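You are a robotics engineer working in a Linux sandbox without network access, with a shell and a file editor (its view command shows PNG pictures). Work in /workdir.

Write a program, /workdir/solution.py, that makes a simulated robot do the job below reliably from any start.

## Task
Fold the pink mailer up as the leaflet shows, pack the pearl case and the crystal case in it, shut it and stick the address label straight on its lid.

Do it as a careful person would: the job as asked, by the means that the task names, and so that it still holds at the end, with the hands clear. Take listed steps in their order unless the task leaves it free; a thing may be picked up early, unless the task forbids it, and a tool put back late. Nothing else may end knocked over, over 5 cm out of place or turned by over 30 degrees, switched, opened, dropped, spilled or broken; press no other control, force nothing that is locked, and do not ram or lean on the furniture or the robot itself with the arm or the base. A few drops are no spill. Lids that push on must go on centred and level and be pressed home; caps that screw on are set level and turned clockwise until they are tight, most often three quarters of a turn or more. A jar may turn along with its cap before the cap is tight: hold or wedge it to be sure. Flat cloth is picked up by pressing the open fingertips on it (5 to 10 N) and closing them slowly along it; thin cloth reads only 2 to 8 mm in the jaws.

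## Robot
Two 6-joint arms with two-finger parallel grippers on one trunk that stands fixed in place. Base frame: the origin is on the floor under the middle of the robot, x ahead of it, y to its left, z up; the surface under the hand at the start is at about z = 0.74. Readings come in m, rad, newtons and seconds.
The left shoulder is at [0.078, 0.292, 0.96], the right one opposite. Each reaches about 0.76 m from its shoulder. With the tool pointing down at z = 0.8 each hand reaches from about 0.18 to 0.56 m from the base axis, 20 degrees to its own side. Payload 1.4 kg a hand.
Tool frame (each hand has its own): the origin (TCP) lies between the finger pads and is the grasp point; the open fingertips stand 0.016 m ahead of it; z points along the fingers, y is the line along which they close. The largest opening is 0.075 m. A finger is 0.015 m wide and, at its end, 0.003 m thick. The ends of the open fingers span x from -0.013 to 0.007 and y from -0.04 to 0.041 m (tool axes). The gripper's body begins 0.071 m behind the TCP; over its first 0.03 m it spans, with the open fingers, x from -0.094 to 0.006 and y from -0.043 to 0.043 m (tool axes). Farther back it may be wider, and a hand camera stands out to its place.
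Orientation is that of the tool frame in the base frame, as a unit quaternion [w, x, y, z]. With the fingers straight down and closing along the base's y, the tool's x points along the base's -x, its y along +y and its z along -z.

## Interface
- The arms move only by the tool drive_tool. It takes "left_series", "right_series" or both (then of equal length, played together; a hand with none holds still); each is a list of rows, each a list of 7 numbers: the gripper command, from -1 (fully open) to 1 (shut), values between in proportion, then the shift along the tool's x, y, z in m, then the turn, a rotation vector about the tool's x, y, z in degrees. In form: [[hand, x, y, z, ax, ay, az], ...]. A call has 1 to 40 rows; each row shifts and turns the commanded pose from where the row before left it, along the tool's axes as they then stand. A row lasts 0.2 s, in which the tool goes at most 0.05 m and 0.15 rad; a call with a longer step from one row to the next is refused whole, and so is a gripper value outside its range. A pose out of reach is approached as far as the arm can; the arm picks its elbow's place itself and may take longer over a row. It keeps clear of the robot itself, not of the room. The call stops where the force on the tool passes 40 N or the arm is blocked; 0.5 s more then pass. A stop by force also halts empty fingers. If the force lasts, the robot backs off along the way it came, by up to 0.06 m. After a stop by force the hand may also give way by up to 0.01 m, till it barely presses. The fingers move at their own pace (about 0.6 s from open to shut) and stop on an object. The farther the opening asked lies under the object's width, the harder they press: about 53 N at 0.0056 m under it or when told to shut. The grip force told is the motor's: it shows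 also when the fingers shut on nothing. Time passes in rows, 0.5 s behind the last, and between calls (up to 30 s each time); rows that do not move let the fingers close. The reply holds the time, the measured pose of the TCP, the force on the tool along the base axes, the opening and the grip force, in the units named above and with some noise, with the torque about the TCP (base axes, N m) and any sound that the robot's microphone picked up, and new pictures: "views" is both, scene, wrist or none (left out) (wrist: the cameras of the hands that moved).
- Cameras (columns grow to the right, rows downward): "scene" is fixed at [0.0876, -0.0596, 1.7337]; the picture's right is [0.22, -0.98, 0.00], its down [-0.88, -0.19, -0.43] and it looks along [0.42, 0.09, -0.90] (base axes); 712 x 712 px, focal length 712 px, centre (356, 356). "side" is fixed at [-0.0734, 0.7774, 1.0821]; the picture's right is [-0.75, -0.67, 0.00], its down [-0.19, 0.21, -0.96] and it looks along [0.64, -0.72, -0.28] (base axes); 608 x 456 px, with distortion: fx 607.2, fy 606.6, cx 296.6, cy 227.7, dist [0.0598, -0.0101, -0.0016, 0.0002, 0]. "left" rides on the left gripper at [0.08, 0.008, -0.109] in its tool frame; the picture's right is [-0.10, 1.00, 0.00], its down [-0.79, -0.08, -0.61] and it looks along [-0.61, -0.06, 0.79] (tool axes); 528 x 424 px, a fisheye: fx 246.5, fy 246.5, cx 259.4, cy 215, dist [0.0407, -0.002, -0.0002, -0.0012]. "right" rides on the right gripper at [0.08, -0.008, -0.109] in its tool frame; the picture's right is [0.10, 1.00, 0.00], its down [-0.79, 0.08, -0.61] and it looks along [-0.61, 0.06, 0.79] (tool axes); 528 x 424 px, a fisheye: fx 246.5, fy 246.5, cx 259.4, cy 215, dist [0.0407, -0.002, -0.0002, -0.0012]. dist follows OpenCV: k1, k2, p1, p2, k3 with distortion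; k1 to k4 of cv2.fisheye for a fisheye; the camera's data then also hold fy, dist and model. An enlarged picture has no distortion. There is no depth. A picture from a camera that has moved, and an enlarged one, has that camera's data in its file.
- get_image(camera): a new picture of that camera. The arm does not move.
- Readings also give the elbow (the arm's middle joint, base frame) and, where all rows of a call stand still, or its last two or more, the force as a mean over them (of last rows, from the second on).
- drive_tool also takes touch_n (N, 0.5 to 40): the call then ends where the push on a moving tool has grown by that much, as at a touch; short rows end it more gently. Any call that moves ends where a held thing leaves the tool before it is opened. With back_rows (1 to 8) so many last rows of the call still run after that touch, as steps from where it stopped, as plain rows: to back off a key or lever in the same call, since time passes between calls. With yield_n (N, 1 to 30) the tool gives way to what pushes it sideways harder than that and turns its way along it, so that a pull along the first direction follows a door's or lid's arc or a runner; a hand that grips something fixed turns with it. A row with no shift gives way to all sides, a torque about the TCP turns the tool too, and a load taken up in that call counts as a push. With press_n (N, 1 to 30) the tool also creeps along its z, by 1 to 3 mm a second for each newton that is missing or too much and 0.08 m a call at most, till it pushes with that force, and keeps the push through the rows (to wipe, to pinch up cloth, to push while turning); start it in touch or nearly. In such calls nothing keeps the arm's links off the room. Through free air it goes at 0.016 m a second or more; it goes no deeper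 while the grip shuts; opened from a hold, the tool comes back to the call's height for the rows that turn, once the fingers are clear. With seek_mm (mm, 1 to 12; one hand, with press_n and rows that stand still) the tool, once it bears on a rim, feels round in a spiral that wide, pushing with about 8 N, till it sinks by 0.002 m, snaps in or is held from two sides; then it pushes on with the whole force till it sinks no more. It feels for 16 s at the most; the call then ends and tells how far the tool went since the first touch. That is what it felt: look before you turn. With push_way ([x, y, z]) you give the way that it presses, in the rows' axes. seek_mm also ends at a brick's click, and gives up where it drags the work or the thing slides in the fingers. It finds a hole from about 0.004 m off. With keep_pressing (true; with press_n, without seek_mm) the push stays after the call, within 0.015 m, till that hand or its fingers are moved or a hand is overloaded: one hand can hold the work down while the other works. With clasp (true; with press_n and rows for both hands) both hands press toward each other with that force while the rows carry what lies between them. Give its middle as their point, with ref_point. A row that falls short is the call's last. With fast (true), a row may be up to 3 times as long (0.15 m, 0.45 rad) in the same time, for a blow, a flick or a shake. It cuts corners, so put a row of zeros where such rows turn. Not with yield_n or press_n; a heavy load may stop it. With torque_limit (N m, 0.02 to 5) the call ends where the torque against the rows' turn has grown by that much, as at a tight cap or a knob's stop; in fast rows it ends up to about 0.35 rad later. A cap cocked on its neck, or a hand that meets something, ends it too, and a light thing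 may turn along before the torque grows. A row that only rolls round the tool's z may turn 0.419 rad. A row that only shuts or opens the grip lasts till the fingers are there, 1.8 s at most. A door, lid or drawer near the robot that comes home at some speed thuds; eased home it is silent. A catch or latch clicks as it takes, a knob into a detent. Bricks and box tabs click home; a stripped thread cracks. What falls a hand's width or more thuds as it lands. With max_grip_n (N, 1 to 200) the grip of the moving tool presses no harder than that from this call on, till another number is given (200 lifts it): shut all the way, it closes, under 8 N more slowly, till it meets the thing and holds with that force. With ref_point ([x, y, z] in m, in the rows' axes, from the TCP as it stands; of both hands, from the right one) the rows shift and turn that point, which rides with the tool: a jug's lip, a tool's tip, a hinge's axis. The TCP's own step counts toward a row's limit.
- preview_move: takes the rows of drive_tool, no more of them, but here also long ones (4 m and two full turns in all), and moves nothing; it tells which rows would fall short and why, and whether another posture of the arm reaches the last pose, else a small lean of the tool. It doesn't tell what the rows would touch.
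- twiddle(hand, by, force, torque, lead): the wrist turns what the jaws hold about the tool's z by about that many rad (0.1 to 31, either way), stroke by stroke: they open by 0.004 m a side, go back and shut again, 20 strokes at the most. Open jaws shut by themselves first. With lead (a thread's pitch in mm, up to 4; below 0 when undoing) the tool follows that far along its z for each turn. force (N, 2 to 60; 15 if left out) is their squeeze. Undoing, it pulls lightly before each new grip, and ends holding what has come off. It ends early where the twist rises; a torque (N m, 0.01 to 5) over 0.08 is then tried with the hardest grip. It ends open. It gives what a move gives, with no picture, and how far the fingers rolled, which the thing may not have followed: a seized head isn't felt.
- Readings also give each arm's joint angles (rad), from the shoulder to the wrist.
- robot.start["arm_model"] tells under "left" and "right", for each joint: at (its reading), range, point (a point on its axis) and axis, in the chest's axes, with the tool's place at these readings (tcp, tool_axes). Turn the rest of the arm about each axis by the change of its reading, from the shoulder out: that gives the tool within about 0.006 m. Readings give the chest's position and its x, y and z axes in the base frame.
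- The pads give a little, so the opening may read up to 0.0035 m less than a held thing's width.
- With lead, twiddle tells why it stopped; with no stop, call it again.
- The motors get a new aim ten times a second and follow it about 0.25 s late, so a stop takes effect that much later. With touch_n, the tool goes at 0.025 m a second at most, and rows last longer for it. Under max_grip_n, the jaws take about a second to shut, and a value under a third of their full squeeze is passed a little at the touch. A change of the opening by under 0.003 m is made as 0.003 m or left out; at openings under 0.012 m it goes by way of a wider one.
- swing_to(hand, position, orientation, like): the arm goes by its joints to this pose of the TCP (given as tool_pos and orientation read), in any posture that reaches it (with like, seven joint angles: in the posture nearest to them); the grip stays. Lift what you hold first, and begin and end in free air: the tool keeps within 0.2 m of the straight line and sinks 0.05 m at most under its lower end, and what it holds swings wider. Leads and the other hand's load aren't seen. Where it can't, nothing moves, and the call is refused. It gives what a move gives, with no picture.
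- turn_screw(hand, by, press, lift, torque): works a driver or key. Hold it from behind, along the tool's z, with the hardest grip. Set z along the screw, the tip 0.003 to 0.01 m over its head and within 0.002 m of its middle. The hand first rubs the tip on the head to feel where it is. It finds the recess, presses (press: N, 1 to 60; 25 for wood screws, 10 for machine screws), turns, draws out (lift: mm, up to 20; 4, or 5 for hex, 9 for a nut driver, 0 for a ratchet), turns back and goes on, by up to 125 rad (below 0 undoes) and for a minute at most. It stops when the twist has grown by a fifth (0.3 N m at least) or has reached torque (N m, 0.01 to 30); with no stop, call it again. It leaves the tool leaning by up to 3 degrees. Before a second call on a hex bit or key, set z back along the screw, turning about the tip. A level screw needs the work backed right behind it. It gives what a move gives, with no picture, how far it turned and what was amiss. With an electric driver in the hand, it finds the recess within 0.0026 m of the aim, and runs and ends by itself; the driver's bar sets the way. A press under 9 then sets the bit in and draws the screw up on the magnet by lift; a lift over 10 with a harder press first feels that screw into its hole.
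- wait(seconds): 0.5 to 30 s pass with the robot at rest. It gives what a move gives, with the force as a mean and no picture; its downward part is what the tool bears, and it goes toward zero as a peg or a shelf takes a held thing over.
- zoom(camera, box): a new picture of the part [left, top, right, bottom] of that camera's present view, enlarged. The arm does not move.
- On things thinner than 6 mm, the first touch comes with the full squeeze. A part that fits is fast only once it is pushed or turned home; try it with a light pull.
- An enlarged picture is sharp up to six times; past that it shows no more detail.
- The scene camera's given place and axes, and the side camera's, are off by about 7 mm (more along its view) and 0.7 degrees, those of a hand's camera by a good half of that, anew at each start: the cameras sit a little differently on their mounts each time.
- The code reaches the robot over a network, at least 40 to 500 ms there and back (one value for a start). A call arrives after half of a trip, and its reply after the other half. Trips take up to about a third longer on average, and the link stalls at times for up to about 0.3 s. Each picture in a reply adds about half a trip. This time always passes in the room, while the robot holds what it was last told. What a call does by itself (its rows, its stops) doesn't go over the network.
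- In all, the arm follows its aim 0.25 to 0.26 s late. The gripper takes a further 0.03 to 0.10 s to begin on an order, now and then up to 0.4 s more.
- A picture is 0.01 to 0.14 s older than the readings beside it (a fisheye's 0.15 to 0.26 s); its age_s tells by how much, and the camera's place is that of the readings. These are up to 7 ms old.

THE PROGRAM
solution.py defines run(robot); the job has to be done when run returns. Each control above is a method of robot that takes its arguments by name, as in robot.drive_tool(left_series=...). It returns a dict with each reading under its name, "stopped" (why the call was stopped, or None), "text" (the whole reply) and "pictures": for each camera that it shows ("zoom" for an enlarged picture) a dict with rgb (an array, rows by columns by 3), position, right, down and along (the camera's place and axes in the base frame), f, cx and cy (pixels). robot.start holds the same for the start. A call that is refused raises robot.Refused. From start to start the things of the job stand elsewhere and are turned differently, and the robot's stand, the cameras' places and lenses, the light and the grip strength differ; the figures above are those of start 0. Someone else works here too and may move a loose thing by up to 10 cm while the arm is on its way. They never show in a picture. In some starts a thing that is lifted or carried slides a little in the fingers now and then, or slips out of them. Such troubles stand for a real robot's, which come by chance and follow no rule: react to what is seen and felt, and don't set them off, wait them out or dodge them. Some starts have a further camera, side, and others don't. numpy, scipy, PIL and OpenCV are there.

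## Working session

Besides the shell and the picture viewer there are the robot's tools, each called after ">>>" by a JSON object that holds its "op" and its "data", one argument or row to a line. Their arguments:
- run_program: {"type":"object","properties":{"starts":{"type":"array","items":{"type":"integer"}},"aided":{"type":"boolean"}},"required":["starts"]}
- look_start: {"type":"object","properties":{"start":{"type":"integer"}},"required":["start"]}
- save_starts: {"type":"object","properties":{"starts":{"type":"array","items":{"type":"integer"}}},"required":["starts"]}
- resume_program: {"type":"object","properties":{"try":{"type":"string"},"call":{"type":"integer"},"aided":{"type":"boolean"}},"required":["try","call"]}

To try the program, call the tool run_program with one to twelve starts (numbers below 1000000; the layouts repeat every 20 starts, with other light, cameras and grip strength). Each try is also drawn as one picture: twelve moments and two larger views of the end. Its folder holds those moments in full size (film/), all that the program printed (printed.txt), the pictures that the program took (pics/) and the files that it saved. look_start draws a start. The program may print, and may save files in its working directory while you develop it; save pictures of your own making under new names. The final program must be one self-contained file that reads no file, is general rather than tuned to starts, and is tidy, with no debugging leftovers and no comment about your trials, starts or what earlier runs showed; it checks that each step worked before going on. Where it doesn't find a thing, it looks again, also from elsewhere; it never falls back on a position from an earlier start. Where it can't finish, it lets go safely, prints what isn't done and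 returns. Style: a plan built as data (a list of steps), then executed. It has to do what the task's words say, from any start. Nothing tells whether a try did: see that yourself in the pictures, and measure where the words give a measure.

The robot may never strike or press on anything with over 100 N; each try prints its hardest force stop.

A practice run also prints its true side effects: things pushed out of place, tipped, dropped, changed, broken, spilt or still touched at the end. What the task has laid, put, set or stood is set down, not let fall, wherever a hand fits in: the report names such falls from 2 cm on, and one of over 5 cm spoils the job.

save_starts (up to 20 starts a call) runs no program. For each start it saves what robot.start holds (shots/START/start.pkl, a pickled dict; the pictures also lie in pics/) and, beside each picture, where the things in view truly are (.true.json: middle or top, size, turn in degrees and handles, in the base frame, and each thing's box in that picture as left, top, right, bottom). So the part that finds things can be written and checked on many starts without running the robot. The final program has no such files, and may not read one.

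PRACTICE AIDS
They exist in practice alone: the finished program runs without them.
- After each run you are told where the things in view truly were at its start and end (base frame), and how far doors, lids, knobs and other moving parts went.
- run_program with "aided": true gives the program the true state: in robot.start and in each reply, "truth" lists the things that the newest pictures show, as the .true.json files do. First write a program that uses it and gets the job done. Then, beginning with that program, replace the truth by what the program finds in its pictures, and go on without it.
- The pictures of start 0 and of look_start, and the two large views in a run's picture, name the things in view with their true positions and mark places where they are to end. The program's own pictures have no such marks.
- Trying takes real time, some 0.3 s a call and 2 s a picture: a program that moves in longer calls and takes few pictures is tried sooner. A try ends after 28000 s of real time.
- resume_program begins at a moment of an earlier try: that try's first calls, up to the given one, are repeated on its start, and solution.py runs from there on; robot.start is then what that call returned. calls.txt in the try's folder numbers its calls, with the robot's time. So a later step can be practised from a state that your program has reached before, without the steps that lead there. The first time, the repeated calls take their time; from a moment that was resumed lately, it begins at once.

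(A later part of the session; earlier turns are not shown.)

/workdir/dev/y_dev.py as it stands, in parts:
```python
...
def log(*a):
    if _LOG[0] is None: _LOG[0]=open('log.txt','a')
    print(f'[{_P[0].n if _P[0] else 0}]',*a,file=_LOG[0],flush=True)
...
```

>>> {"op": "run_program", "data": {
  "starts": [28,31,33,37,21,36],
  "aided": true
}}

```text
start 28: the program ran to its end; ended at 967 s after 423 calls; force stops 0; side effects: none; picture: runs/073_start28/film.png
truly, at the start (base frame, m): pink mailer middle [0.341, 0.09, 0.741], turned -108.0 degrees; pearl case middle [0.389, 0.361, 0.748], turned -78.0 degrees; pink mailer inside top [0.345, 0.089, 0.742], turned -108.0 degrees; crystal case middle [0.507, 0.306, 0.748], turned 82.0 degrees; address label middle [0.568, -0.261, 0.815], turned -61.0 degrees; pink mailer right wall top middle [0.295, -0.052, 0.741], turned to 0.0 degrees (shut 90.0, open 0.0); pink mailer right outer wall middle [0.304, -0.024, 0.741], turned to -0.0 degrees (shut 90.0, open 0.0); pink mailer right inner wall middle [0.285, -0.08, 0.741], turned to 0.0 degrees (shut 90.0, open 0.0); pink mailer left inner wall middle [0.396, 0.26, 0.741], turned to 0.0 degrees (shut 90.0, open 0.0); pink mailer right front ear middle [0.232, 0.008, 0.741], turned to -0.0 degrees (shut 90.0, open 0.0); pink mailer left wall top middle [0.387, 0.232, 0.741], turned to 0.0 degrees (shut 90.0, open 0.0); pink mailer left front ear middle [0.301, 0.221, 0.741], turned to -0.0 degrees (shut 90.0, open 0.0); pink mailer left outer wall middle [0.378, 0.204, 0.741], turned to -0.0 degrees (shut 90.0, open 0.0); pink mailer right back ear middle [0.38, -0.04, 0.741], turned to 0.0 degrees (shut 90.0, open 0.0); pink mailer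 left back ear middle [0.45, 0.172, 0.741], turned to 0.0 degrees (shut 90.0, open 0.0); pink mailer front wall middle [0.266, 0.115, 0.741], turned to 0.0 degrees (shut 90.0, open 0.0)
truly, at the end (base frame, m): pink mailer middle [0.337, -0.012, 0.741], turned -92.0 degrees; pearl case middle [0.389, 0.361, 0.748], turned -78.0 degrees; pink mailer inside top [0.341, -0.012, 0.743], turned -92.0 degrees; crystal case middle [0.507, 0.306, 0.748], turned 82.0 degrees; address label middle [0.568, -0.261, 0.815], turned -61.0 degrees; pink mailer right inner wall middle [0.33, -0.187, 0.755], turned to 30.5 degrees (shut 90.0, open 0.0); pink mailer left inner wall middle [0.343, 0.164, 0.753], turned to 26.4 degrees (shut 90.0, open 0.0); pink mailer right wall top middle [0.331, -0.161, 0.741], turned to -0.2 degrees (shut 90.0, open 0.0); pink mailer left wall top middle [0.342, 0.138, 0.741], turned to 0.2 degrees (shut 90.0, open 0.0); pink mailer left front ear middle [0.285, 0.102, 0.767], turned to -0.7 degrees (shut 90.0, open 0.0); pink mailer right front ear middle [0.277, -0.121, 0.767], turned to -0.7 degrees (shut 90.0, open 0.0); pink mailer right outer wall middle [0.332, -0.131, 0.741], turned to 0.1 degrees (shut 90.0, open 0.0); pink mailer left outer wall middle [0.341, 0.108, 0.741], turned to 0.1 degrees (shut 90.0, open 0.0); pink mailer right back ear middle [0.411, -0.102, 0.764], turned to 94.8 degrees (shut 90.0, open 0.0); pink mailer left back ear middle [0.418, 0.073, 0.764], turned to 94.1 degrees (shut 90.0, open 0.0); pink mailer right lid wing middle [0.492, -0.12, 0.741], turned to 0.1 degrees (shut 90.0, open 0.0)
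truly, parts that move: pink mailer right wall top turns from 90 (shut) to 0 (open) degrees: 0 at the start, -0.7 to 2.2 on the way, -0.2 at the end; pink mailer right outer wall turns from 90 (shut) to 0 (open) degrees: -0 at the start, -0.1 to 0.9 on the way, 0.1 at the end; pink mailer right inner wall turns from 90 (shut) to 0 (open) degrees: 0 at the start, 0 to 59.6 on the way, 30.5 at the end; pink mailer left inner wall turns from 90 (shut) to 0 (open) degrees: 0 at the start, -0.1 to 54 on the way, 26.4 at the end; pink mailer right front ear turns from 90 (shut) to 0 (open) degrees: -0 at the start, -9.2 to 0.2 on the way, -0.7 at the end; pink mailer left wall top turns from 90 (shut) to 0 (open) degrees: 0 at the start, -1.2 to 0.8 on the way, 0.2 at the end; pink mailer left front ear turns from 90 (shut) to 0 (open) degrees: -0 at the start, -9.2 to 0.2 on the way, -0.7 at the end; pink mailer left outer wall turns from 90 (shut) to 0 (open) degrees: -0 at the start, -0.2 to 0.4 on the way, 0.1 at the end

start 31: the program ran to its end; ended at 1450 s after 648 calls; force stops 0; side effects: none; picture: runs/073_start31/film.png
truly, at the start (base frame, m): pink mailer middle [0.295, 0.009, 0.741], turned -109.0 degrees; pearl case middle [0.511, 0.131, 0.748], turned 86.0 degrees; pink mailer inside top [0.299, 0.008, 0.742], turned -109.0 degrees; crystal case middle [0.341, 0.292, 0.748], turned -116.0 degrees; address label middle [0.339, -0.295, 0.815], turned -78.0 degrees; pink mailer left outer wall middle [0.334, 0.122, 0.741], turned to -0.0 degrees (shut 90.0, open 0.0); pink mailer left wall top middle [0.344, 0.151, 0.741], turned to 0.0 degrees (shut 90.0, open 0.0); pink mailer left front ear middle [0.258, 0.14, 0.741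], turned to -0.0 degrees (shut 90.0, open 0.0); pink mailer left inner wall middle [0.353, 0.179, 0.741], turned to 0.0 degrees (shut 90.0, open 0.0); pink mailer left back ear middle [0.405, 0.09, 0.741], turned to 0.0 degrees (shut 90.0, open 0.0); pink mailer front wall middle [0.22, 0.035, 0.741], turned to 0.0 degrees (shut 90.0, open 0.0); pink mailer right outer wall middle [0.257, -0.104, 0.741], turned to -0.0 degrees (shut 90.0, open 0.0); pink mailer right wall top middle [0.247, -0.132, 0.741], turned to 0.0 degrees (shut 90.0, open 0.0); pink mailer right front ear middle [0.185, -0.072, 0.741], turned to -0.0 degrees (shut 90.0, open 0.0); pink mailer back wall middle [0.371, -0.016, 0.741], turned to -0.0 degrees (shut 90.0, open 0.0); pink mailer right inner wall middle [0.238, -0.16, 0.741], turned to 0.0 degrees (shut 90.0, open 0.0)
truly, at the end (base frame, m): pink mailer middle [0.375, 0.165, 0.741], turned -90.0 degrees; pearl case middle [0.502, 0.335, 0.748], turned 0.0 degrees; pink mailer inside top [0.379, 0.165, 0.742], turned -90.0 degrees; crystal case middle [0.272, 0.486, 0.748], turned -179.0 degrees; address label middle [0.339, -0.295, 0.815], turned -78.0 degrees; pink mailer left lid wing middle [0.434, 0.267, 0.848], turned to 0.6 degrees (shut 90.0, open 0.0); pink mailer left wall top middle [0.375, 0.255, 0.796], turned to 81.1 degrees (shut 90.0, open 0.0); pink mailer tuck flap middle [0.438, 0.165, 0.921], turned to 0.2 degrees (shut 90.0, open 0.0); pink mailer left outer wall middle [0.375, 0.257, 0.769], turned to 89.6 degrees (shut 90.0, open 0.0); pink mailer left inner wall middle [0.375, 0.251, 0.77], turned to 98.1 degrees (shut 90.0, open 0.0); pink mailer left front ear middle [0.346, 0.254, 0.766], turned to 90.0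 degrees (shut 90.0, open 0.0); pink mailer left back ear middle [0.406, 0.254, 0.768], turned to 89.8 degrees (shut 90.0, open 0.0); label feeder middle [0.381, -0.286, 0.777], turned -78.0 degrees; pink mailer lid middle [0.433, 0.165, 0.846], turned to -0.8 degrees (shut 90.0, open 0.0); pink mailer right inner wall middle [0.374, 0.012, 0.78], turned to 72.9 degrees (shut 90.0, open 0.0); pink mailer right lid wing middle [0.433, 0.063, 0.848], turned to -1.0 degrees (shut 90.0, open 0.0)
truly, parts that move: pink mailer left outer wall turns from 90 (shut) to 0 (open) degrees: -0 at the start, -0.2 to 90.5 on the way, 89.6 at the end; pink mailer left wall top turns from 90 (shut) to 0 (open) degrees: 0 at the start, -1.2 to 83.5 on the way, 81.1 at the end; pink mailer left front ear turns from 90 (shut) to 0 (open) degrees: -0 at the start, -9.4 to 160.4 on the way, 90 at the end; pink mailer left inner wall turns from 90 (shut) to 0 (open) degrees: 0 at the start, 0 to 135.3 on the way, 98.1 at the end; pink mailer left back ear turns from 90 (shut) to 0 (open) degrees: 0 at the start, 0 to 157.3 on the way, 89.8 at the end; pink mailer front wall turns from 90 (shut) to 0 (open) degrees: 0 at the start, 0 to 140.6 on the way, 91.3 at the end; pink mailer right outer wall turns from 90 (shut) to 0 (open) degrees: -0 at the start, -0.1 to 44.8 on the way, 11.1 at the end; pink mailer right wall top turns from 90 (shut) to 0 (open) degrees: 0 at the start, -1.8 to 11.1 on the way, 1 at the end

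start 33: the program ran to its end; ended at 1391 s after 748 calls; force stops 2, the hardest at 40 N; side effects: none; picture: runs/073_start33/film.png
truly, at the start (base frame, m): pink mailer middle [0.392, -0.028, 0.741], turned -103.0 degrees; pearl case middle [0.549, 0.177, 0.748], turned 98.0 degrees; pink mailer inside top [0.396, -0.029, 0.742], turned -103.0 degrees; crystal case middle [0.468, 0.246, 0.748], turned 27.0 degrees; address label middle [0.549, -0.457, 0.815], turned -71.0 degrees; pink mailer right wall top middle [0.359, -0.174, 0.741], turned to 0.0 degrees (shut 90.0, open 0.0); pink mailer right inner wall middle [0.353, -0.203, 0.741], turned to 0.0 degrees (shut 90.0, open 0.0); pink mailer right outer wall middle [0.366, -0.145, 0.741], turned to -0.0 degrees (shut 90.0, open 0.0); pink mailer right front ear middle [0.291, -0.12, 0.741], turned to -0.0 degrees (shut 90.0, open 0.0); pink mailer right back ear middle [0.444, -0.154, 0.741], turned to 0.0 degrees (shut 90.0, open 0.0); pink mailer front wall middle [0.315, -0.011, 0.741], turned to 0.0 degrees (shut 90.0, open 0.0); pink mailer back wall middle [0.47, -0.046, 0.741], turned to -0.0 degrees (shut 90.0, open 0.0); pink mailer right lid wing middle [0.524, -0.163, 0.741], turned to 0.0 degrees (shut 90.0, open 0.0); pink mailer lid middle [0.546, -0.063, 0.741], turned to -0.0 degrees (shut 90.0, open 0.0); pink mailer left outer wall middle [0.419, 0.089, 0.741], turned to -0.0 degrees (shut 90.0, open 0.0); pink mailer left front ear middle [0.341, 0.098, 0.741], turned to -0.0 degrees (shut 90.0, open 0.0)
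truly, at the end (base frame, m): pink mailer middle [0.367, 0.004, 0.741], turned -86.0 degrees; pink mailer inside top [0.371, 0.004, 0.742], turned -86.0 degrees; address label middle [0.369, -0.016, 0.795], turned -86.0 degrees; pink mailer left wall top middle [0.36, 0.093, 0.796], turned to 82.3 degrees (shut 90.0, open 0.0); pink mailer right wall top middle [0.374, -0.085, 0.796], turned to 83.1 degrees (shut 90.0, open 0.0); pink mailer left outer wall middle [0.36, 0.096, 0.769], turned to 89.5 degrees (shut 90.0, open 0.0); pink mailer left lid wing middle [0.361, 0.086, 0.774], turned to 89.4 degrees (shut 90.0, open 0.0); pink mailer left inner wall middle [0.361, 0.09, 0.77], turned to 96.9 degrees (shut 90.0, open 0.0); pink mailer left front ear middle [0.331, 0.091, 0.767], turned to 89.7 degrees (shut 90.0, open 0.0); pink mailer right outer wall middle [0.374, -0.088, 0.769], turned to 89.5 degrees (shut 90.0, open 0.0); pink mailer right inner wall middle [0.374, -0.082, 0.77], turned to 96.1 degrees (shut 90.0, open 0.0); pink mailer right lid wing middle [0.373, -0.078, 0.774], turned to 90.6 degrees (shut 90.0, open 0.0); pink mailer lid middle [0.367, 0.004, 0.794], turned to 91.4 degrees (shut 90.0, open 0.0); pink mailer back wall middle [0.419, 0.008, 0.769], turned to 91.1 degrees (shut 90.0, open 0.0); pink mailer front wall middle [0.315, 0.0, 0.768], turned to 89.4 degrees (shut 90.0, open 0.0); pink mailer tuck flap middle [0.317, 0.0, 0.767], turned to 88.1 degrees (shut 90.0, open 0.0)
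truly, parts that move: pink mailer right wall top turns from 90 (shut) to 0 (open) degrees: 0 at the start, -0.8 to 85 on the way, 83.1 at the end; pink mailer right inner wall turns from 90 (shut) to 0 (open) degrees: 0 at the start, 0 to 137.2 on the way, 96.1 at the end; pink mailer right outer wall turns from 90 (shut) to 0 (open) degrees: -0 at the start, -0.2 to 90.6 on the way, 89.5 at the end; pink mailer right front ear turns from 90 (shut) to 0 (open) degrees: -0 at the start, -11.1 to 157.8 on the way, 89.5 at the end; pink mailer right back ear turns from 90 (shut) to 0 (open) degrees: 0 at the start, 0 to 162.3 on the way, 89.5 at the end; pink mailer front wall turns from 90 (shut) to 0 (open) degrees: 0 at the start, -1.8 to 141.4 on the way, 89.4 at the end; pink mailer back wall turns from 90 (shut) to 0 (open) degrees: -0 at the start, -2.9 to 91.4 on the way, 91.1 at the end; pink mailer right lid wing turns from 90 (shut) to 0 (open) degrees: 0 at the start, -0.1 to 153.1 on the way, 90.6 at the end

start 37: the program ran to its end; ended at 716 s after 332 calls; force stops 0; side effects: none; picture: runs/073_start37/film.png
truly, at the start (base frame, m): pink mailer middle [0.264, -0.122, 0.741], turned -91.0 degrees; pearl case middle [0.214, 0.246, 0.748], turned 99.0 degrees; pink mailer inside top [0.268, -0.122, 0.742], turned -91.0 degrees; crystal case middle [0.357, 0.294, 0.748], turned 142.0 degrees; address label middle [0.384, -0.335, 0.815], turned -86.0 degrees; pink mailer back wall middle [0.343, -0.123, 0.741], turned to -0.0 degrees (shut 90.0, open 0.0); pink mailer lid middle [0.421, -0.124, 0.741], turned to -0.0 degrees (shut 90.0, open 0.0); pink mailer right back ear middle [0.341, -0.235, 0.741], turned to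 0.0 degrees (shut 90.0, open 0.0); pink mailer right lid wing middle [0.422, -0.226, 0.741], turned to 0.0 degrees (shut 90.0, open 0.0); pink mailer right outer wall middle [0.263, -0.242, 0.741], turned to -0.0 degrees (shut 90.0, open 0.0); pink mailer left inner wall middle [0.266, 0.057, 0.741], turned to 0.0 degrees (shut 90.0, open 0.0); label feeder middle [0.426, -0.332, 0.777], turned -86.0 degrees; pink mailer tuck flap middle [0.496, -0.124, 0.741], turned to -0.0 degrees (shut 90.0, open 0.0); pink mailer right wall top middle [0.262, -0.272, 0.741], turned to 0.0 degrees (shut 90.0, open 0.0); pink mailer left wall top middle [0.265, 0.027, 0.741], turned to 0.0 degrees (shut 90.0, open 0.0); pink mailer left back ear middle [0.343, -0.011, 0.741], turned to 0.0 degrees (shut 90.0, open 0.0)
truly, at the end (base frame, m): pink mailer middle [0.316, 0.048, 0.741], turned -130.0 degrees; pearl case middle [0.214, 0.246, 0.748], turned 99.0 degrees; pink mailer inside top [0.319, 0.045, 0.743], turned -130.0 degrees; crystal case middle [0.357, 0.294, 0.748], turned 142.0 degrees; address label middle [0.384, -0.335, 0.815], turned -86.0 degrees; pink mailer left front ear middle [0.329, 0.183, 0.748], turned to 0.2 degrees (shut 90.0, open 0.0); pink mailer front wall middle [0.256, 0.099, 0.748], turned to 14.5 degrees (shut 90.0, open 0.0); pink mailer left outer wall middle [0.393, 0.139, 0.741], turned to 0.2 degrees (shut 90.0, open 0.0); pink mailer left wall top middle [0.413, 0.162, 0.741], turned to -0.1 degrees (shut 90.0, open 0.0); pink mailer right front ear middle [0.185, 0.013, 0.748], turned to 0.2 degrees (shut 90.0, open 0.0); pink mailer left inner wall middle [0.43, 0.182, 0.753], turned to 25.9 degrees (shut 90.0, open 0.0); label feeder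 middle [0.426, -0.332, 0.777], turned -86.0 degrees; pink mailer right lid wing middle [0.371, -0.133, 0.741], turned to 0.4 degrees (shut 90.0, open 0.0); pink mailer left back ear middle [0.432, 0.064, 0.764], turned to 93.3 degrees (shut 90.0, open 0.0); pink mailer right back ear middle [0.319, -0.069, 0.764], turned to 95.3 degrees (shut 90.0, open 0.0); pink mailer right outer wall middle [0.239, -0.043, 0.741], turned to 0.2 degrees (shut 90.0, open 0.0)
truly, parts that move: pink mailer back wall turns from 90 (shut) to 0 (open) degrees: -0 at the start, -0.1 to 0.3 on the way, -0 at the end; pink mailer lid turns from 90 (shut) to 0 (open) degrees: -0 at the start, -0.1 to 0.2 on the way, -0 at the end; pink mailer right back ear turns from 90 (shut) to 0 (open) degrees: 0 at the start, 0 to 160.8 on the way, 95.3 at the end; pink mailer right lid wing turns from 90 (shut) to 0 (open) degrees: 0 at the start, 0 to 0.4 on the way, 0.4 at the end; pink mailer right outer wall turns from 90 (shut) to 0 (open) degrees: -0 at the start, -0.1 to 0.3 on the way, 0.2 at the end; pink mailer left inner wall turns from 90 (shut) to 0 (open) degrees: 0 at the start, -0.2 to 52.6 on the way, 25.9 at the end; pink mailer tuck flap turns from 90 (shut) to 0 (open) degrees: -0 at the start, -0 to 0.3 on the way, 0.3 at the end; pink mailer right wall top turns from 90 (shut) to 0 (open) degrees: 0 at the start, -1.4 to 1 on the way, 0.3 at the end

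start 21: the program ran to its end; ended at 1311 s after 675 calls; force stops 1, the hardest at 50 N; side effects: none; picture: runs/073_start21/film.png
truly, at the start (base frame, m): pink mailer middle [0.361, -0.129, 0.741], turned -109.0 degrees; pearl case middle [0.492, 0.115, 0.748], turned -180.0 degrees; pink mailer inside top [0.365, -0.13, 0.742], turned -109.0 degrees; crystal case middle [0.619, 0.053, 0.748], turned -18.0 degrees; address label middle [0.53, -0.431, 0.815], turned -93.0 degrees; pink mailer left front ear middle [0.324, 0.002, 0.741], turned to -0.0 degrees (shut 90.0, open 0.0); pink mailer left inner wall middle [0.42, 0.04, 0.741], turned to 0.0 degrees (shut 90.0, open 0.0); pink mailer left wall top middle [0.41, 0.012, 0.741], turned to 0.0 degrees (shut 90.0, open 0.0); pink mailer left outer wall middle [0.4, -0.016, 0.741], turned to -0.0 degrees (shut 90.0, open 0.0); pink mailer front wall middle [0.286, -0.103, 0.741], turned to 0.0 degrees (shut 90.0, open 0.0); pink mailer right outer wall middle [0.322, -0.242, 0.741], turned to -0.0 degrees (shut 90.0, open 0.0); pink mailer right wall top middle [0.312, -0.27, 0.741], turned to 0.0 degrees (shut 90.0, open 0.0); pink mailer left back ear middle [0.471, -0.049, 0.741], turned to 0.0 degrees (shut 90.0, open 0.0); pink mailer right inner wall middle [0.302, -0.298, 0.741], turned to 0.0 degrees (shut 90.0, open 0.0); pink mailer right front ear middle [0.25, -0.209, 0.741], turned to -0.0 degrees (shut 90.0, open 0.0); pink mailer right back ear middle [0.398, -0.26, 0.741], turned to 0.0 degrees (shut 90.0, open 0.0)
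truly, at the end (base frame, m): pink mailer middle [0.389, 0.029, 0.778], turned -93.0 degrees; pearl case middle [0.586, 0.196, 0.748], turned -179.0 degrees; crystal case middle [0.611, 0.296, 0.748], turned -57.0 degrees; address label middle [0.53, -0.431, 0.815], turned -93.0 degrees; pink mailer left front ear middle [0.391, 0.12, 0.822], turned to 84.9 degrees (shut 90.0, open 0.0); pink mailer right front ear middle [0.381, -0.058, 0.822], turned to 95.6 degrees (shut 90.0, open 0.0); pink mailer right inner wall middle [0.391, -0.146, 0.789], turned to 32.6 degrees (shut 90.0, open 0.0); pink mailer left wall top middle [0.428, 0.153, 0.81], turned to 39.0 degrees (shut 90.0, open 0.0); pink mailer front wall middle [0.368, 0.03, 0.836], turned to 82.0 degrees (shut 90.0, open 0.0); pink mailer left inner wall middle [0.435, 0.128, 0.819], turned to 69.9 degrees (shut 90.0, open 0.0); pink mailer right wall top middle [0.382, -0.121, 0.778], turned to 0.5 degrees (shut 90.0, open 0.0); pink mailer left outer wall middle [0.41, 0.137, 0.793], turned to 50.4 degrees (shut 90.0, open 0.0); pink mailer right outer wall middle [0.383, -0.091, 0.778], turned to 0.7 degrees (shut 90.0, open 0.0); pink mailer right back ear middle [0.447, -0.07, 0.763], turned to 74.2 degrees (shut 90.0, open 0.0); pink mailer left back ear middle [0.457, 0.114, 0.764], turned to 89.6 degrees (shut 90.0, open 0.0); pink mailer back wall middle [0.454, 0.025, 0.741], turned to 44.9 degrees (shut 90.0, open 0.0)
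truly, parts that move: pink mailer left front ear turns from 90 (shut) to 0 (open) degrees: -0 at the start, -27.7 to 162.1 on the way, 84.9 at the end; pink mailer left inner wall turns from 90 (shut) to 0 (open) degrees: 0 at the start, 0 to 136.2 on the way, 69.9 at the end; pink mailer left wall top turns from 90 (shut) to 0 (open) degrees: 0 at the start, -1.5 to 73.3 on the way, 39 at the end; pink mailer left outer wall turns from 90 (shut) to 0 (open) degrees: -0 at the start, -0.2 to 90.5 on the way, 50.4 at the end; pink mailer front wall turns from 90 (shut) to 0 (open) degrees: 0 at the start, 0 to 147.7 on the way, 82 at the end; pink mailer right outer wall turns from 90 (shut) to 0 (open) degrees: -0 at the start, -0.1 to 0.9 on the way, 0.7 at the end; pink mailer right wall top turns from 90 (shut) to 0 (open) degrees: 0 at the start, -1.3 to 1.4 on the way, 0.5 at the end; pink mailer left back ear turns from 90 (shut) to 0 (open) degrees: 0 at the start, 0 to 158.2 on the way, 89.6 at the end

start 36: the program ran to its end; ended at 1210 s after 624 calls; force stops 0; side effects: none; picture: runs/073_start36/film.png
truly, at the start (base frame, m): pink mailer middle [0.376, 0.03, 0.741], turned -75.0 degrees; pearl case middle [0.38, 0.303, 0.748], turned -36.0 degrees; pink mailer inside top [0.379, 0.031, 0.742], turned -75.0 degrees; crystal case middle [0.601, 0.286, 0.748], turned -39.0 degrees; address label middle [0.444, -0.391, 0.815], turned -112.0 degrees; pink mailer right front ear middle [0.329, -0.098, 0.741], turned to -0.0 degrees (shut 90.0, open 0.0); pink mailer right outer wall middle [0.407, -0.085, 0.741], turned to -0.0 degrees (shut 90.0, open 0.0); pink mailer right wall top middle [0.414, -0.115, 0.741],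 turned to 0.0 degrees (shut 90.0, open 0.0); pink mailer front wall middle [0.299, 0.009, 0.741], turned to 0.0 degrees (shut 90.0, open 0.0); pink mailer right inner wall middle [0.422, -0.143, 0.741], turned to 0.0 degrees (shut 90.0, open 0.0); pink mailer left front ear middle [0.271, 0.118, 0.741], turned to -0.0 degrees (shut 90.0, open 0.0); pink mailer left outer wall middle [0.345, 0.145, 0.741], turned to -0.0 degrees (shut 90.0, open 0.0); pink mailer left wall top middle [0.337, 0.174, 0.741], turned to 0.0 degrees (shut 90.0, open 0.0); pink mailer right back ear middle [0.48, -0.058, 0.741], turned to 0.0 degrees (shut 90.0, open 0.0); pink mailer left inner wall middle [0.329, 0.203, 0.741], turned to 0.0 degrees (shut 90.0, open 0.0); pink mailer left back ear middle [0.422, 0.158, 0.741], turned to 0.0 degrees (shut 90.0, open 0.0)
truly, at the end (base frame, m): pink mailer middle [0.364, -0.005, 0.741], turned -94.0 degrees; address label middle [0.362, -0.024, 0.795], turned -94.0 degrees; pink mailer left wall top middle [0.37, 0.084, 0.796], turned to 83.7 degrees (shut 90.0, open 0.0); pink mailer right wall top middle [0.358, -0.094, 0.796], turned to 85.5 degrees (shut 90.0, open 0.0); pink mailer left outer wall middle [0.37, 0.087, 0.769], turned to 89.5 degrees (shut 90.0, open 0.0); pink mailer right outer wall middle [0.358, -0.097, 0.769], turned to 89.5 degrees (shut 90.0, open 0.0); pink mailer left lid wing middle [0.369, 0.077, 0.774], turned to 91.3 degrees (shut 90.0, open 0.0); pink mailer left inner wall middle [0.369, 0.081, 0.77], turned to 95.5 degrees (shut 90.0, open 0.0); pink mailer right front ear middle [0.328, -0.092, 0.767], turned to 89.5 degrees (shut 90.0, open 0.0); pink mailer right lid wing middle [0.359, -0.086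, 0.774], turned to 91.2 degrees (shut 90.0, open 0.0); pink mailer right inner wall middle [0.358, -0.091, 0.769], turned to 93.7 degrees (shut 90.0, open 0.0); label feeder middle [0.484, -0.407, 0.777], turned -112.0 degrees; pink mailer lid middle [0.364, -0.005, 0.794], turned to 91.3 degrees (shut 90.0, open 0.0); pink mailer front wall middle [0.311, -0.001, 0.768], turned to 89.3 degrees (shut 90.0, open 0.0); pink mailer tuck flap middle [0.314, -0.002, 0.767], turned to 88.2 degrees (shut 90.0, open 0.0); pink mailer back wall middle [0.415, -0.008, 0.769], turned to 91.2 degrees (shut 90.0, open 0.0)
truly, parts that move: pink mailer right front ear turns from 90 (shut) to 0 (open) degrees: -0 at the start, -17.5 to 163 on the way, 89.5 at the end; pink mailer right outer wall turns from 90 (shut) to 0 (open) degrees: -0 at the start, -0.2 to 90.5 on the way, 89.5 at the end; pink mailer right wall top turns from 90 (shut) to 0 (open) degrees: 0 at the start, -1.4 to 87.5 on the way, 85.5 at the end; pink mailer front wall turns from 90 (shut) to 0 (open) degrees: 0 at the start, 0 to 143.8 on the way, 89.3 at the end; pink mailer right inner wall turns from 90 (shut) to 0 (open) degrees: 0 at the start, 0 to 136.1 on the way, 93.7 at the end; pink mailer left front ear turns from 90 (shut) to 0 (open) degrees: -0 at the start, -17.5 to 161 on the way, 89.5 at the end; pink mailer left outer wall turns from 90 (shut) to 0 (open) degrees: -0 at the start, -0.2 to 90.5 on the way, 89.5 at the end; pink mailer left wall top turns from 90 (shut) to 0 (open) degrees: 0 at the start, -1.9 to 85.2 on the way, 83.7 at the end
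```

```bash
cd /workdir/dev && ./sm 073
```

```text
073_start21 #2 Sp Sc d d T[158:left inner 10] #3 d T[207:right inner 9] dddd #9 T[368:front 100] T[388:front 123] T[408:front 122] #11 ![455:row 3 (left hand): force on tool passed its limit at 50 N (r] T[455:a hand was stopped: stopped in row 3 (left hand): force on t] #13 gL[569:-7.5,7.0,0.0 q0.46] T[569:mailer is not where it was] L[577:d62,6,0 q0.27] L[582:d105,-18,-38 q0.30] L[587:d-9,11,-1 q0.30] L[592:d2,15,-6 q0.38] L[597:d109,-24,-34 q0.30] T[597:mailer is not to be seen] L[603:d111,-24,-34 q0.21] L[608:d109,-24,-34 q0.27] L[613:d-9,14,-1 q0.25] L[618:d2,15,-6 q0.39] L[623:d106,-19,-38 q0.33] T[623:mailer is not to be seen] L[629:d53,-20,-4 q0.20] L[634:d105,-19,-38 q0.32] L[639:d105,-18,-38 q0.31] L[644:d2,15,-6 q0.39] L[649:d109,-24,-34 q0.29] T[649:mailer is not to be seen] L[655:d110,-24,-33 q0.21] L[660:d105,-19,-38 q0.29] L[665:d105,-18,-38 q0.29] L[670:d2,15,-6 q0.41] L[675:d106,-19,-38 q0.34] T[675:mailer is not to be seen] {GIVEN UP} [675 calls]
073_start28 #3 d T[116:right inner 8] dddd #8 T[264:front 5] T[283:front 5] T[304:front 5] d #10 gR[359:3.1,-8.1,0.0 q0.89] T[359:mailer is not where it was] gR[374:3.1,-9.3,0.0 q0.88] T[374:mailer is not where it was] gR[389:3.2,-8.8,0.0 q0.89] T[389:mailer is not where it was] gR[404:3.4,-7.5,0.0 q0.89] T[404:mailer is not where it was] gR[419:3.6,-8.0,0.0 q0.89] T[419:mailer is not where it was] {GIVEN UP} [419 calls]
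073_start31 #3 Sp d d #4 gL[157:1.4,-1.3,0.0 q0.52] #5 gL[173:2.3,-2.1,0.0 q0.53] d #8 d gL[242:-1.1,-1.9,0.0 q0.36] T[257:front 2] gL[263:-0.6,-1.8,0.0 q0.48] T[278:front 9] gL[284:-0.8,-1.5,0.0 q0.36] #9 gL[299:-0.3,-1.3,0.0 q0.54] #11 gL[351:-2.6,-2.5,0.0 q0.51] #13 clickclick #14 gL[475:-4.8,-1.1,0.0 q0.70] L[525:d-14,96,-7 q0.83] T[525:right wall has not locked] Sc gL[575:-6.1,-2.4,0.0 q0.72] gR[578:-6.0,-8.1,0.0 q0.66] T[578:mailer is not where it was] gL[593:-5.6,-1.2,0.0 q0.72] gR[596:-6.6,-7.4,0.0 q0.69] T[596:mailer is not where it was] gL[623:-6.8,-1.1,0.0 q0.75] gR[626:-7.6,-7.8,0.0 q0.69] T[626:mailer is not where it was] gL[641:-7.4,-1.6,0.0 q0.73] gR[644:-7.9,-6.7,0.0 q0.68] T[644:mailer is not where it was] {GIVEN UP} [644 calls]
073_start33 #2 d T[99:left inner 1] d #4 ![157:row 14 (left hand): force on tool passed its limit at 40 N (] T[157:a hand was stopped: stopped in row 14 (left hand): force on ] ![173:row 10 (left hand): force on tool passed its limit at 40 N (] T[173:a hand was stopped: stopped in row 10 (left hand): force on ] d dddd #10 gR[340:5.3,-4.2,0.0 q0.88] #13 clickclick #14 gR[465:-5.9,-3.5,0.0 q0.74] clickclick #15 ![506:heard: thud] ![507:row 1 (left hand): held thing left tool; commanded pose is n] T[507:a hand was held up on its way: stopped in row 1 (left hand):] #21 {pinch Pinch(hand='right', side=-1, tilt=35, roll=0)} d L[687:d31,0,4 q0.76] {note left on feeder 0.0} #22 gR[703:-4.8,-4.3,0.0 q0.53] {in label 20,0,-0.0 e3,12,2.8 q0.90} #23 {in label 20,0,0.0 e3,12,2.8 q0.90} d L[735:d-31,12,0 q0.79] {in label 19,0,0.2 e2,9,2.8 q0.89} {END OK} [748 calls]
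073_start36 ddddd #13 clickclick #14 gL[385:-5.1,-0.1,0.0 q0.84] clickclick #21 {pinch Pinch(hand='right', side=1, tilt=35, roll=0)} {note left on feeder 0.06} #22 {in label 19,1,-0.4 e5,10,2.1 q0.95} #23 {in label 19,1,-0.4 e5,10,2.1 q0.96} {in label 19,1,-0.3 e5,9,2.2 q0.94} {END OK} [624 calls]
073_start37 dddd #8 d d T[254:front 3] #9 F ![280:"left hand out of reach, approached as far as arm can: row 1] T[280:left arm fell short] F ![293:"left hand out of reach, approached as far as arm can: row 1] T[293:left arm fell short] F ![306:"left hand out of reach, approached as far as arm can: row 1] T[306:left arm fell short] F ![319:"left hand out of reach, approached as far as arm can: row 1] T[319:left arm fell short] F ![332:"left hand out of reach, approached as far as arm can: row 1] T[332:left arm fell short] {GIVEN UP} [332 calls]
```

```bash
cd /workdir/dev && cat > seg <<'EOF'
#!/bin/bash
# seg RUN FROM TO : log lines between two calls
awk -F'[][]' -v a=$2 -v b=$3 '$2>=a && $2<=b' /workdir/runs/$1*/log.txt | sed 's/\]  */] /' | cut -c1-${W:-200}
EOF
chmod +x seg; ./seg 073_start28 100 135; ./seg 073_start28 245 335
```

```text
[101] gR 0.4,-2.5,0.0 q0.86
[105] . r R 173,-1,5 e 0,-1,-0 F 0.8,0.3,-0.3 g69  | box 4,-0,1 -2 t0 
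[106] . r R 173,0,-1 e 1,0,-2 F -1.5,2.5,18.9 g69  | box 4,1,1 -2 t0 
[107] . r R 173,0,-1 e 0,0,-2 F 1.1,1.7,18.9 g64  | box 6,-0,1 -2 t0 
[108] . r R 155,2,11 e -4,2,-12 F 1.2,-1.9,10.1 g29  | box 4,1,1 -2 t0 ri=6
[110] . r R 163,2,7 e -6,2,-7 F -2.3,1.2,4.9 g30  | box 4,1,1 -2 t0 
[111] . r R 175,1,77 e 2,1,0 F -0.1,0.1,-1.1 g72  | box 3,1,1 -2 t0 
[116] look 309,-41,-89 d0,2,-0 e-0,5,1.4 q0.89 ri=8
[116] TROUBLE the right inner stands at 8 degrees
[120] look 309,-41,-89 d0,0,-0 e-0,5,1.4 q0.89 
[122] gR 0.2,-2.6,0.0 q0.87
[126] . r R 173,-0,5 e 1,-0,-0 F 0.5,0.6,-0.8 g69  | box 5,0,1 -1 t0 
[127] . r R 173,-0,-1 e -0,-0,-3 F 2.5,0.3,20.6 g69  | box 5,0,1 -1 t0 
[128] . r R 173,-0,-1 e 0,-0,-3 F 0.5,2.4,22.0 g67  | box 6,0,1 -1 t0 
[129] . r R 162,1,19 e 3,1,-5 F 4.9,-1.2,12.2 g49  | box 2,0,1 -1 t0 ri=59 rt=2
[131] . r R 171,0,12 e 3,0,-3 F 0.2,0.8,7.6 g49  | box 2,0,1 -1 t0 ri=37
[132] . r R 171,-0,76 e -2,-0,-1 F -0.9,1.1,0.5 g74  | box -1,0,1 -1 t0 ri=32
[247] look 332,3,-91 d-0,-0,0 e-2,5,0.7 q0.92 rbe=97
[247] === step 8 lift the front wall cpu 42
[249] gL 0.4,0.9,0.0 q0.83
[253] . l L -70,-74,5 e 0,-0,-0 F 0.0,-0.1,-0.2 g71  | box 5,2,1 -1 t0 
[254] . l L -71,-78,-1 e -1,-4,-2 F 1.7,1.5,21.4 g70  | box 5,2,1 -1 t0 
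[255] . l L -71,-77,-1 e -1,-4,-2 F 1.3,-1.4,22.8 g64  | box 4,-1,1 -1 t0 
[256] . l L -67,-61,9 e 3,10,-10 F -2.1,1.8,13.3 g30  | box 4,-3,1 -1 t0 f=4
[258] . l L -68,-66,6 e 2,9,-5 F 1.6,3.6,10.5 g31  | box 4,-4,1 -1 t0 
[259] . l L -70,-81,71 e -0,-1,-1 F -1.1,1.3,-0.5 g72  | box 4,-4,1 -1 t0 
[264] look 327,3,-91 d-5,1,1 e-1,4,1.3 q0.92 f=5
[264] TROUBLE the front stands at 5 degrees
[268] look 327,3,-91 d0,0,0 e-1,4,1.3 q0.92 
[270] gL 0.7,0.8,0.0 q0.83
[272] . l L -70,-74,5 e -0,-1,-0 F -1.0,-0.4,0.0 g70  | box 4,1,1 -1 t0 
[273] . l L -72,-77,-2 e -2,-4,-3 F 3.0,2.3,26.5 g70  | box 4,1,1 -1 t0 
[274] . l L -73,-78,-2 e -3,-4,-3 F 2.5,-0.2,25.6 g64  | box 4,-1,1 -1 t0 
[275] . l L -68,-61,8 e 2,10,-11 F 2.3,6.2,20.5 g28  | box 4,-4,1 -0 t0 
[277] . l L -69,-65,6 e 1,11,-5 F -0.7,4.7,14.0 g29  | box 4,-5,1 -0 t0 
[278] . l L -69,-81,69 e 1,-1,-4 F 0.1,-1.0,-1.0 g73  | box 4,-5,1 -0 t0 
[283] look 321,4,-90 d-6,0,0 e-1,5,0.8 q0.93 f=5
[283] TROUBLE the front stands at 5 degrees
[287] look 321,4,-90 d0,0,-0 e-1,5,0.8 q0.92 
[289] gL 0.4,0.8,0.0 q0.81
[293] . l L -70,-74,5 e -0,-1,-0 F -0.6,0.2,0.4 g73  | box 5,1,1 -1 t0 
[294] . l L -70,-77,-1 e -0,-3,-2 F 1.6,4.2,22.0 g72  | box 5,1,1 -1 t0 
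[295] . l L -72,-78,-1 e -2,-4,-2 F 1.7,-1.0,23.0 g63  | box 4,-2,1 -1 t0 
[296] . l L -69,-64,10 e 1,7,-9 F 0.9,3.1,18.7 g34  | box 4,-4,1 -1 t0 
[298] . l L -70,-68,6 e 0,8,-5 F 0.3,3.6,11.0 g32  | box 4,-5,1 -1 t0 
[299] . l L -68,-83,72 e 2,-2,0 F -0.8,-1.2,0.3 g71  | box 4,-5,1 -1 t0 
[304] look 315,4,-89 d-6,1,1 e-1,4,1.5 q0.92 f=5
[304] TROUBLE the front stands at 5 degrees
[308] look 315,4,-89 d0,-0,-0 e-1,4,1.5 q0.92 
[308] room [  0.315   0.004 -89.481] -> [  0.34   0.   -90.  ] rating 14
[308] drag mailer 5 of 5 [('left', array([0.31, 0.14, 0.74]), array([-1.,  0.,  0.])), ('right', array([ 0.43, -0.08,  0.74]), array([-1.,  0.,  0.]))]
[319] look 350,-2,-90 d10,-2,0 e-1,5,1.4 q0.92 
[321] gL 0.7,0.7,0.0 q0.82
[325] . l L -70,-74,5 e -0,0,-0 F -0.2,-0.7,-1.2 g71  | box 5,1,1 -1 t0 ri=31
[326] . l L -70,-77,-1 e -0,-3,-2 F 1.8,2.5,21.1 g71  | box 5,1,1 -1 t0 
[327] . l L -71,-77,-1 e -1,-4,-2 F 2.2,-1.6,22.7 g61  | box 5,-1,1 -0 t0 f=6
[328] . l L -69,-72,15 e 1,-1,-3 F 1.0,0.9,18.8 g51  | box 5,1,1 -1 t0 f=39
[330] . l L -69,-78,10 e 1,-2,-1 F 1.8,1.5,14.1 g51  | box 5,1,1 -1 t0 f=22
[331] . l L -72,-82,73 e -2,-1,1 F 0.5,0.2,-0.5 g71  | box 5,1,1 -1 t0 f=17
```

```bash
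cd /workdir/dev && ./seg 073_start33 82 118;  ./seg 073_start33 150 210; cat x_flip.py x_f1.py
```

```text
[82] look 309,6,-85 d-21,6,5 e1,6,2.6 q0.93 
[84] gL 0.5,1.9,0.0 q0.89
[88] . l L -173,0,5 e -0,0,-0 F -0.2,0.4,-0.1 g68  | box 6,-2,1 -3 t0 f=-2
[89] . l L -175,-1,-0 e -2,-1,-2 F 1.3,1.5,23.6 g68  | box 6,-2,1 -3 t0 
[90] . l L -176,-1,-1 e -3,-1,-2 F 0.8,1.4,23.4 g64  | box 4,-2,1 -3 t0 
[91] . l L -156,-1,11 e 6,-1,-12 F -0.2,-1.1,10.0 g31  | box 3,-2,1 -3 t0 
[93] . l L -164,-0,9 e 8,-0,-6 F 3.6,1.0,7.7 g31  | box 3,-2,1 -3 t0 
[94] . l L -175,-0,74 e 1,-0,-2 F -0.9,-0.1,-0.4 g72  | box 3,-2,1 -3 t0 
[99] look 309,10,-86 d-0,3,-0 e1,7,2.4 q0.93 li=1
[99] TROUBLE the left inner stands at 1 degrees
[103] look 309,9,-86 d-0,-0,0 e1,6,2.4 q0.93 
[105] gL 1.3,1.9,0.0 q0.89
[109] . l L -173,-0,5 e -1,-0,0 F -1.1,-0.5,-0.6 g69  | box 6,-2,1 -2 t0 
[110] . l L -175,-1,-1 e -3,-1,-2 F 0.9,1.5,22.6 g69  | box 6,-2,1 -2 t0 
[111] . l L -176,-2,-1 e -3,-2,-2 F -0.0,2.5,21.6 g64  | box 4,-2,1 -2 t0 
[112] . l L -165,-3,19 e -3,-3,-5 F -2.4,-1.5,13.7 g48  | box 7,-2,1 -2 t0 li=54
[114] . l L -175,-1,13 e -3,-1,-2 F 1.7,2.7,10.5 g49  | box 7,-2,1 -2 t0 li=32
[115] . l L -177,1,74 e -1,1,-3 F -0.1,-0.2,-1.0 g72  | box 7,-2,1 -2 t0 li=26
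[150] gL 0.3,1.3,0.0 q0.92
[154] . l L -106,73,6 e 1,1,1 F -0.1,-0.9,-1.1 g64  | box 7,-2,1 -3 t0 
[155] . l L -109,69,-3 e -2,-3,-5 F 2.3,1.2,24.2 g64  | box 7,-2,1 -3 t0 
[156] . l L -109,69,-4 e -1,-3,-5 F -0.3,2.3,22.7 g60  | box 5,-2,1 -3 t0 
[157] !! ['stopped in row 14 (left hand): the force on the tool passed its limit at 40 N (the readings are from after the stop); the commanded pose is now the measured one']
[157] . l L -109,66,15 e 0,0,0 F 1.2,1.5,1.2 g47  | box 8,-3,1 -2 t0 lbe=12
[157] TROUBLE a hand was stopped: stopped in row 14 (left hand): the force on the tool passed its limit at 40 N (the readings are from after the stop); the commanded pose is now the measured one
[164] look 296,-27,-91 d-2,-3,-0 e3,7,2.6 q0.91 lbe=0/9
[166] gL 0.6,1.0,0.0 q0.90
[170] . l L -108,73,5 e -0,1,0 F 0.4,-0.1,-0.1 g64  | box 7,-3,1 -3 t0 lbe=9
[171] . l L -111,71,-3 e -3,-1,-4 F -0.2,1.8,22.3 g64  | box 7,-3,1 -3 t0 
[172] . l L -110,70,-3 e -3,-2,-4 F 0.7,1.4,23.2 g58  | box 4,-3,1 -3 t0 
[173] !! ['stopped in row 10 (left hand): the force on the tool passed its limit at 40 N (the readings are from after the stop); the commanded pose is now the measured one']
[173] . l L -108,68,8 e 0,0,0 F 1.0,3.0,6.3 g53  | box 5,-4,1 -3 t0 lbe=29
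[173] TROUBLE a hand was stopped: stopped in row 10 (left hand): the force on the tool passed its limit at 40 N (the readings are from after the stop); the commanded pose is now the measured one
[180] look 292,-42,-92 d-4,-15,-0 e4,6,2.3 q0.91 lbe=0/8
[180] room [  0.292  -0.042 -91.653] -> [  0.29   0.   -90.  ] rating 14
[180] drag mailer 6 of 6 [('left', array([0.31, 0.05, 0.74]), array([-1.,  0.,  0.])), ('right', array([ 0.46, -0.16,  0.74]), array([-1.,  0.,  0.]))]
[192] look 287,16,-89 d-3,16,1 e1,6,2.0 q0.91 lbe=0/8
[194] gL 0.3,1.6,0.0 q0.90
[198] . l L -107,71,5 e 0,-1,0 F 0.2,0.3,0.0 g64  | box 6,-1,1 -2 t0 lbe=8
[199] . l L -110,68,-2 e -2,-4,-3 F -0.9,2.5,23.3 g64  | box 6,-1,1 -2 t0 
[200] . l L -109,68,-3 e -1,-4,-4 F -0.5,2.1,22.4 g59  | box 5,-1,1 -2 t0 
[201] . l L -105,69,11 e -3,-3,-5 F 0.8,1.1,16.6 g45  | box 8,-1,1 -2 t0 lbe=45
[203] . l L -110,70,7 e -3,-2,-2 F 2.5,1.7,13.2 g45  | box 8,-1,1 -2 t0 lbe=29
[204] . l L -115,71,70 e -3,-1,-1 F -0.8,0.3,-0.7 g68  | box 8,-1,1 -2 t0 lbe=19
[209] look 287,14,-89 d-0,-2,-0 e1,6,2.0 q0.92 lbe=18
[209] === step 5 fold the left back ear cpu 28
[209] room [  0.287   0.014 -89.036] -> [  0.32   0.   -90.  ] rating 14
[209] drag mailer 5 of 5 [('left', array([0.43, 0.12, 0.74]), array([-1.,  0.,  0.])), ('right', array([ 0.28, -0.1 ,  0.74]), array([-1.,  0.,  0.]))]

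Job.go=_go
def trial(job, hand, name, along, body, tilt, grip, inset, beyond, press):
    hinge, out, length = crease(name, along)
    squeezed = 0.03; g0=min(length+inset+beyond,75)
    def axes(angle): return turn(np.cross(out, UP), angle) @ pointing(body)
    def heel(beyond, height, force=NONE, rows=1):
        return aim(hinge + out * (length + beyond) + (height - 1.6) * UP, axes(tilt), g0, out, force, rows)
    def toe(angle, gap, force, height=0, rows=1):
        return aim(hinge + out * (length-gap) + height * UP, axes(angle), gap, -out, -force * UP, rows)
    res=[]; b0=tpose('mailer')
    def note():
        o,a=placed(job.poses['mailer']); p,R=job.rig.where(hand); r=np.degrees(rotvec(a.T@R@pointing(body).T))@np.cross(out,UP)
        res.append(f"t{r:.1f} z{(p-o)[2]*1000:.1f} g{job.rig.gap(hand)*1000:.1f} b{(a.T@((tpose('mailer')-b0)*[1000,1000,0]))@out:.0f} a{tang(0)[name]:.1f}")
    yield go(hand, heel(beyond, 8), heel(beyond, 4), rest=2, settle=True, max_grip_n=200)
    yield go(hand, heel(beyond, 0, rows=2), heel(beyond, 0, -press * UP), rest=1); note()
    yield go(hand, Aim(gap=squeezed), rest=6, max_grip_n=grip); note()
    span = job.rig.gap(hand)*1000
    hinge = hinge + out*beyond
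    yield go(hand, *[toe(a, span, press)._replace(gap=squeezed) for a in (-1.5,0,2,5)], rest=1); note()
    yield go(hand, toe(0, span, 3, 0, 2)._replace(gap=min(span+8,75)/1000), heel(beyond+3,10,rows=3), max_grip_n=200)
    log(f'T {tilt} G {grip} P {press} |',' | '.join(res))
def exper(job):
    hand,name,along,body=ARGS
    job.make_room(flip(job,hand,name,along,body,32))
    for tr in TRIALS:
        hinge, out, length = crease(name, along)
        goal=aim(hinge + out * (length + 3) + 58 * UP, turn(np.cross(out, UP), -4) @ pointing(body), length + 3, out)
        job.perform([approach(hand,goal)])
        job.perform(trial(job,hand,name,along,body,*tr))
        if tang(0)[name]>1:
            job.perform([go(hand,aim(hinge+out*(length-10)+30*UP,pointing(body),length+3,out),aim(hinge+out*(length-10),pointing(body),length+3,out,-3*UP),rest=3),go(hand,aim(hinge+out*(length-10)+30*UP,pointing(body),length+3,out))])
        job.busy.clear(); job.look()
def log_look(*a): pass
def log_glance(*a): pass
ARGS=('left','front',-60,-90); TRIALS=[(t,g,14,2.5,p) for g,p in ((11,12),(7,16)) for t in (-0.5,-1.2,-1.9,-2.6,-3.3,-4.0)]
PLAN[8]=('x',exper); TRIES=1
```

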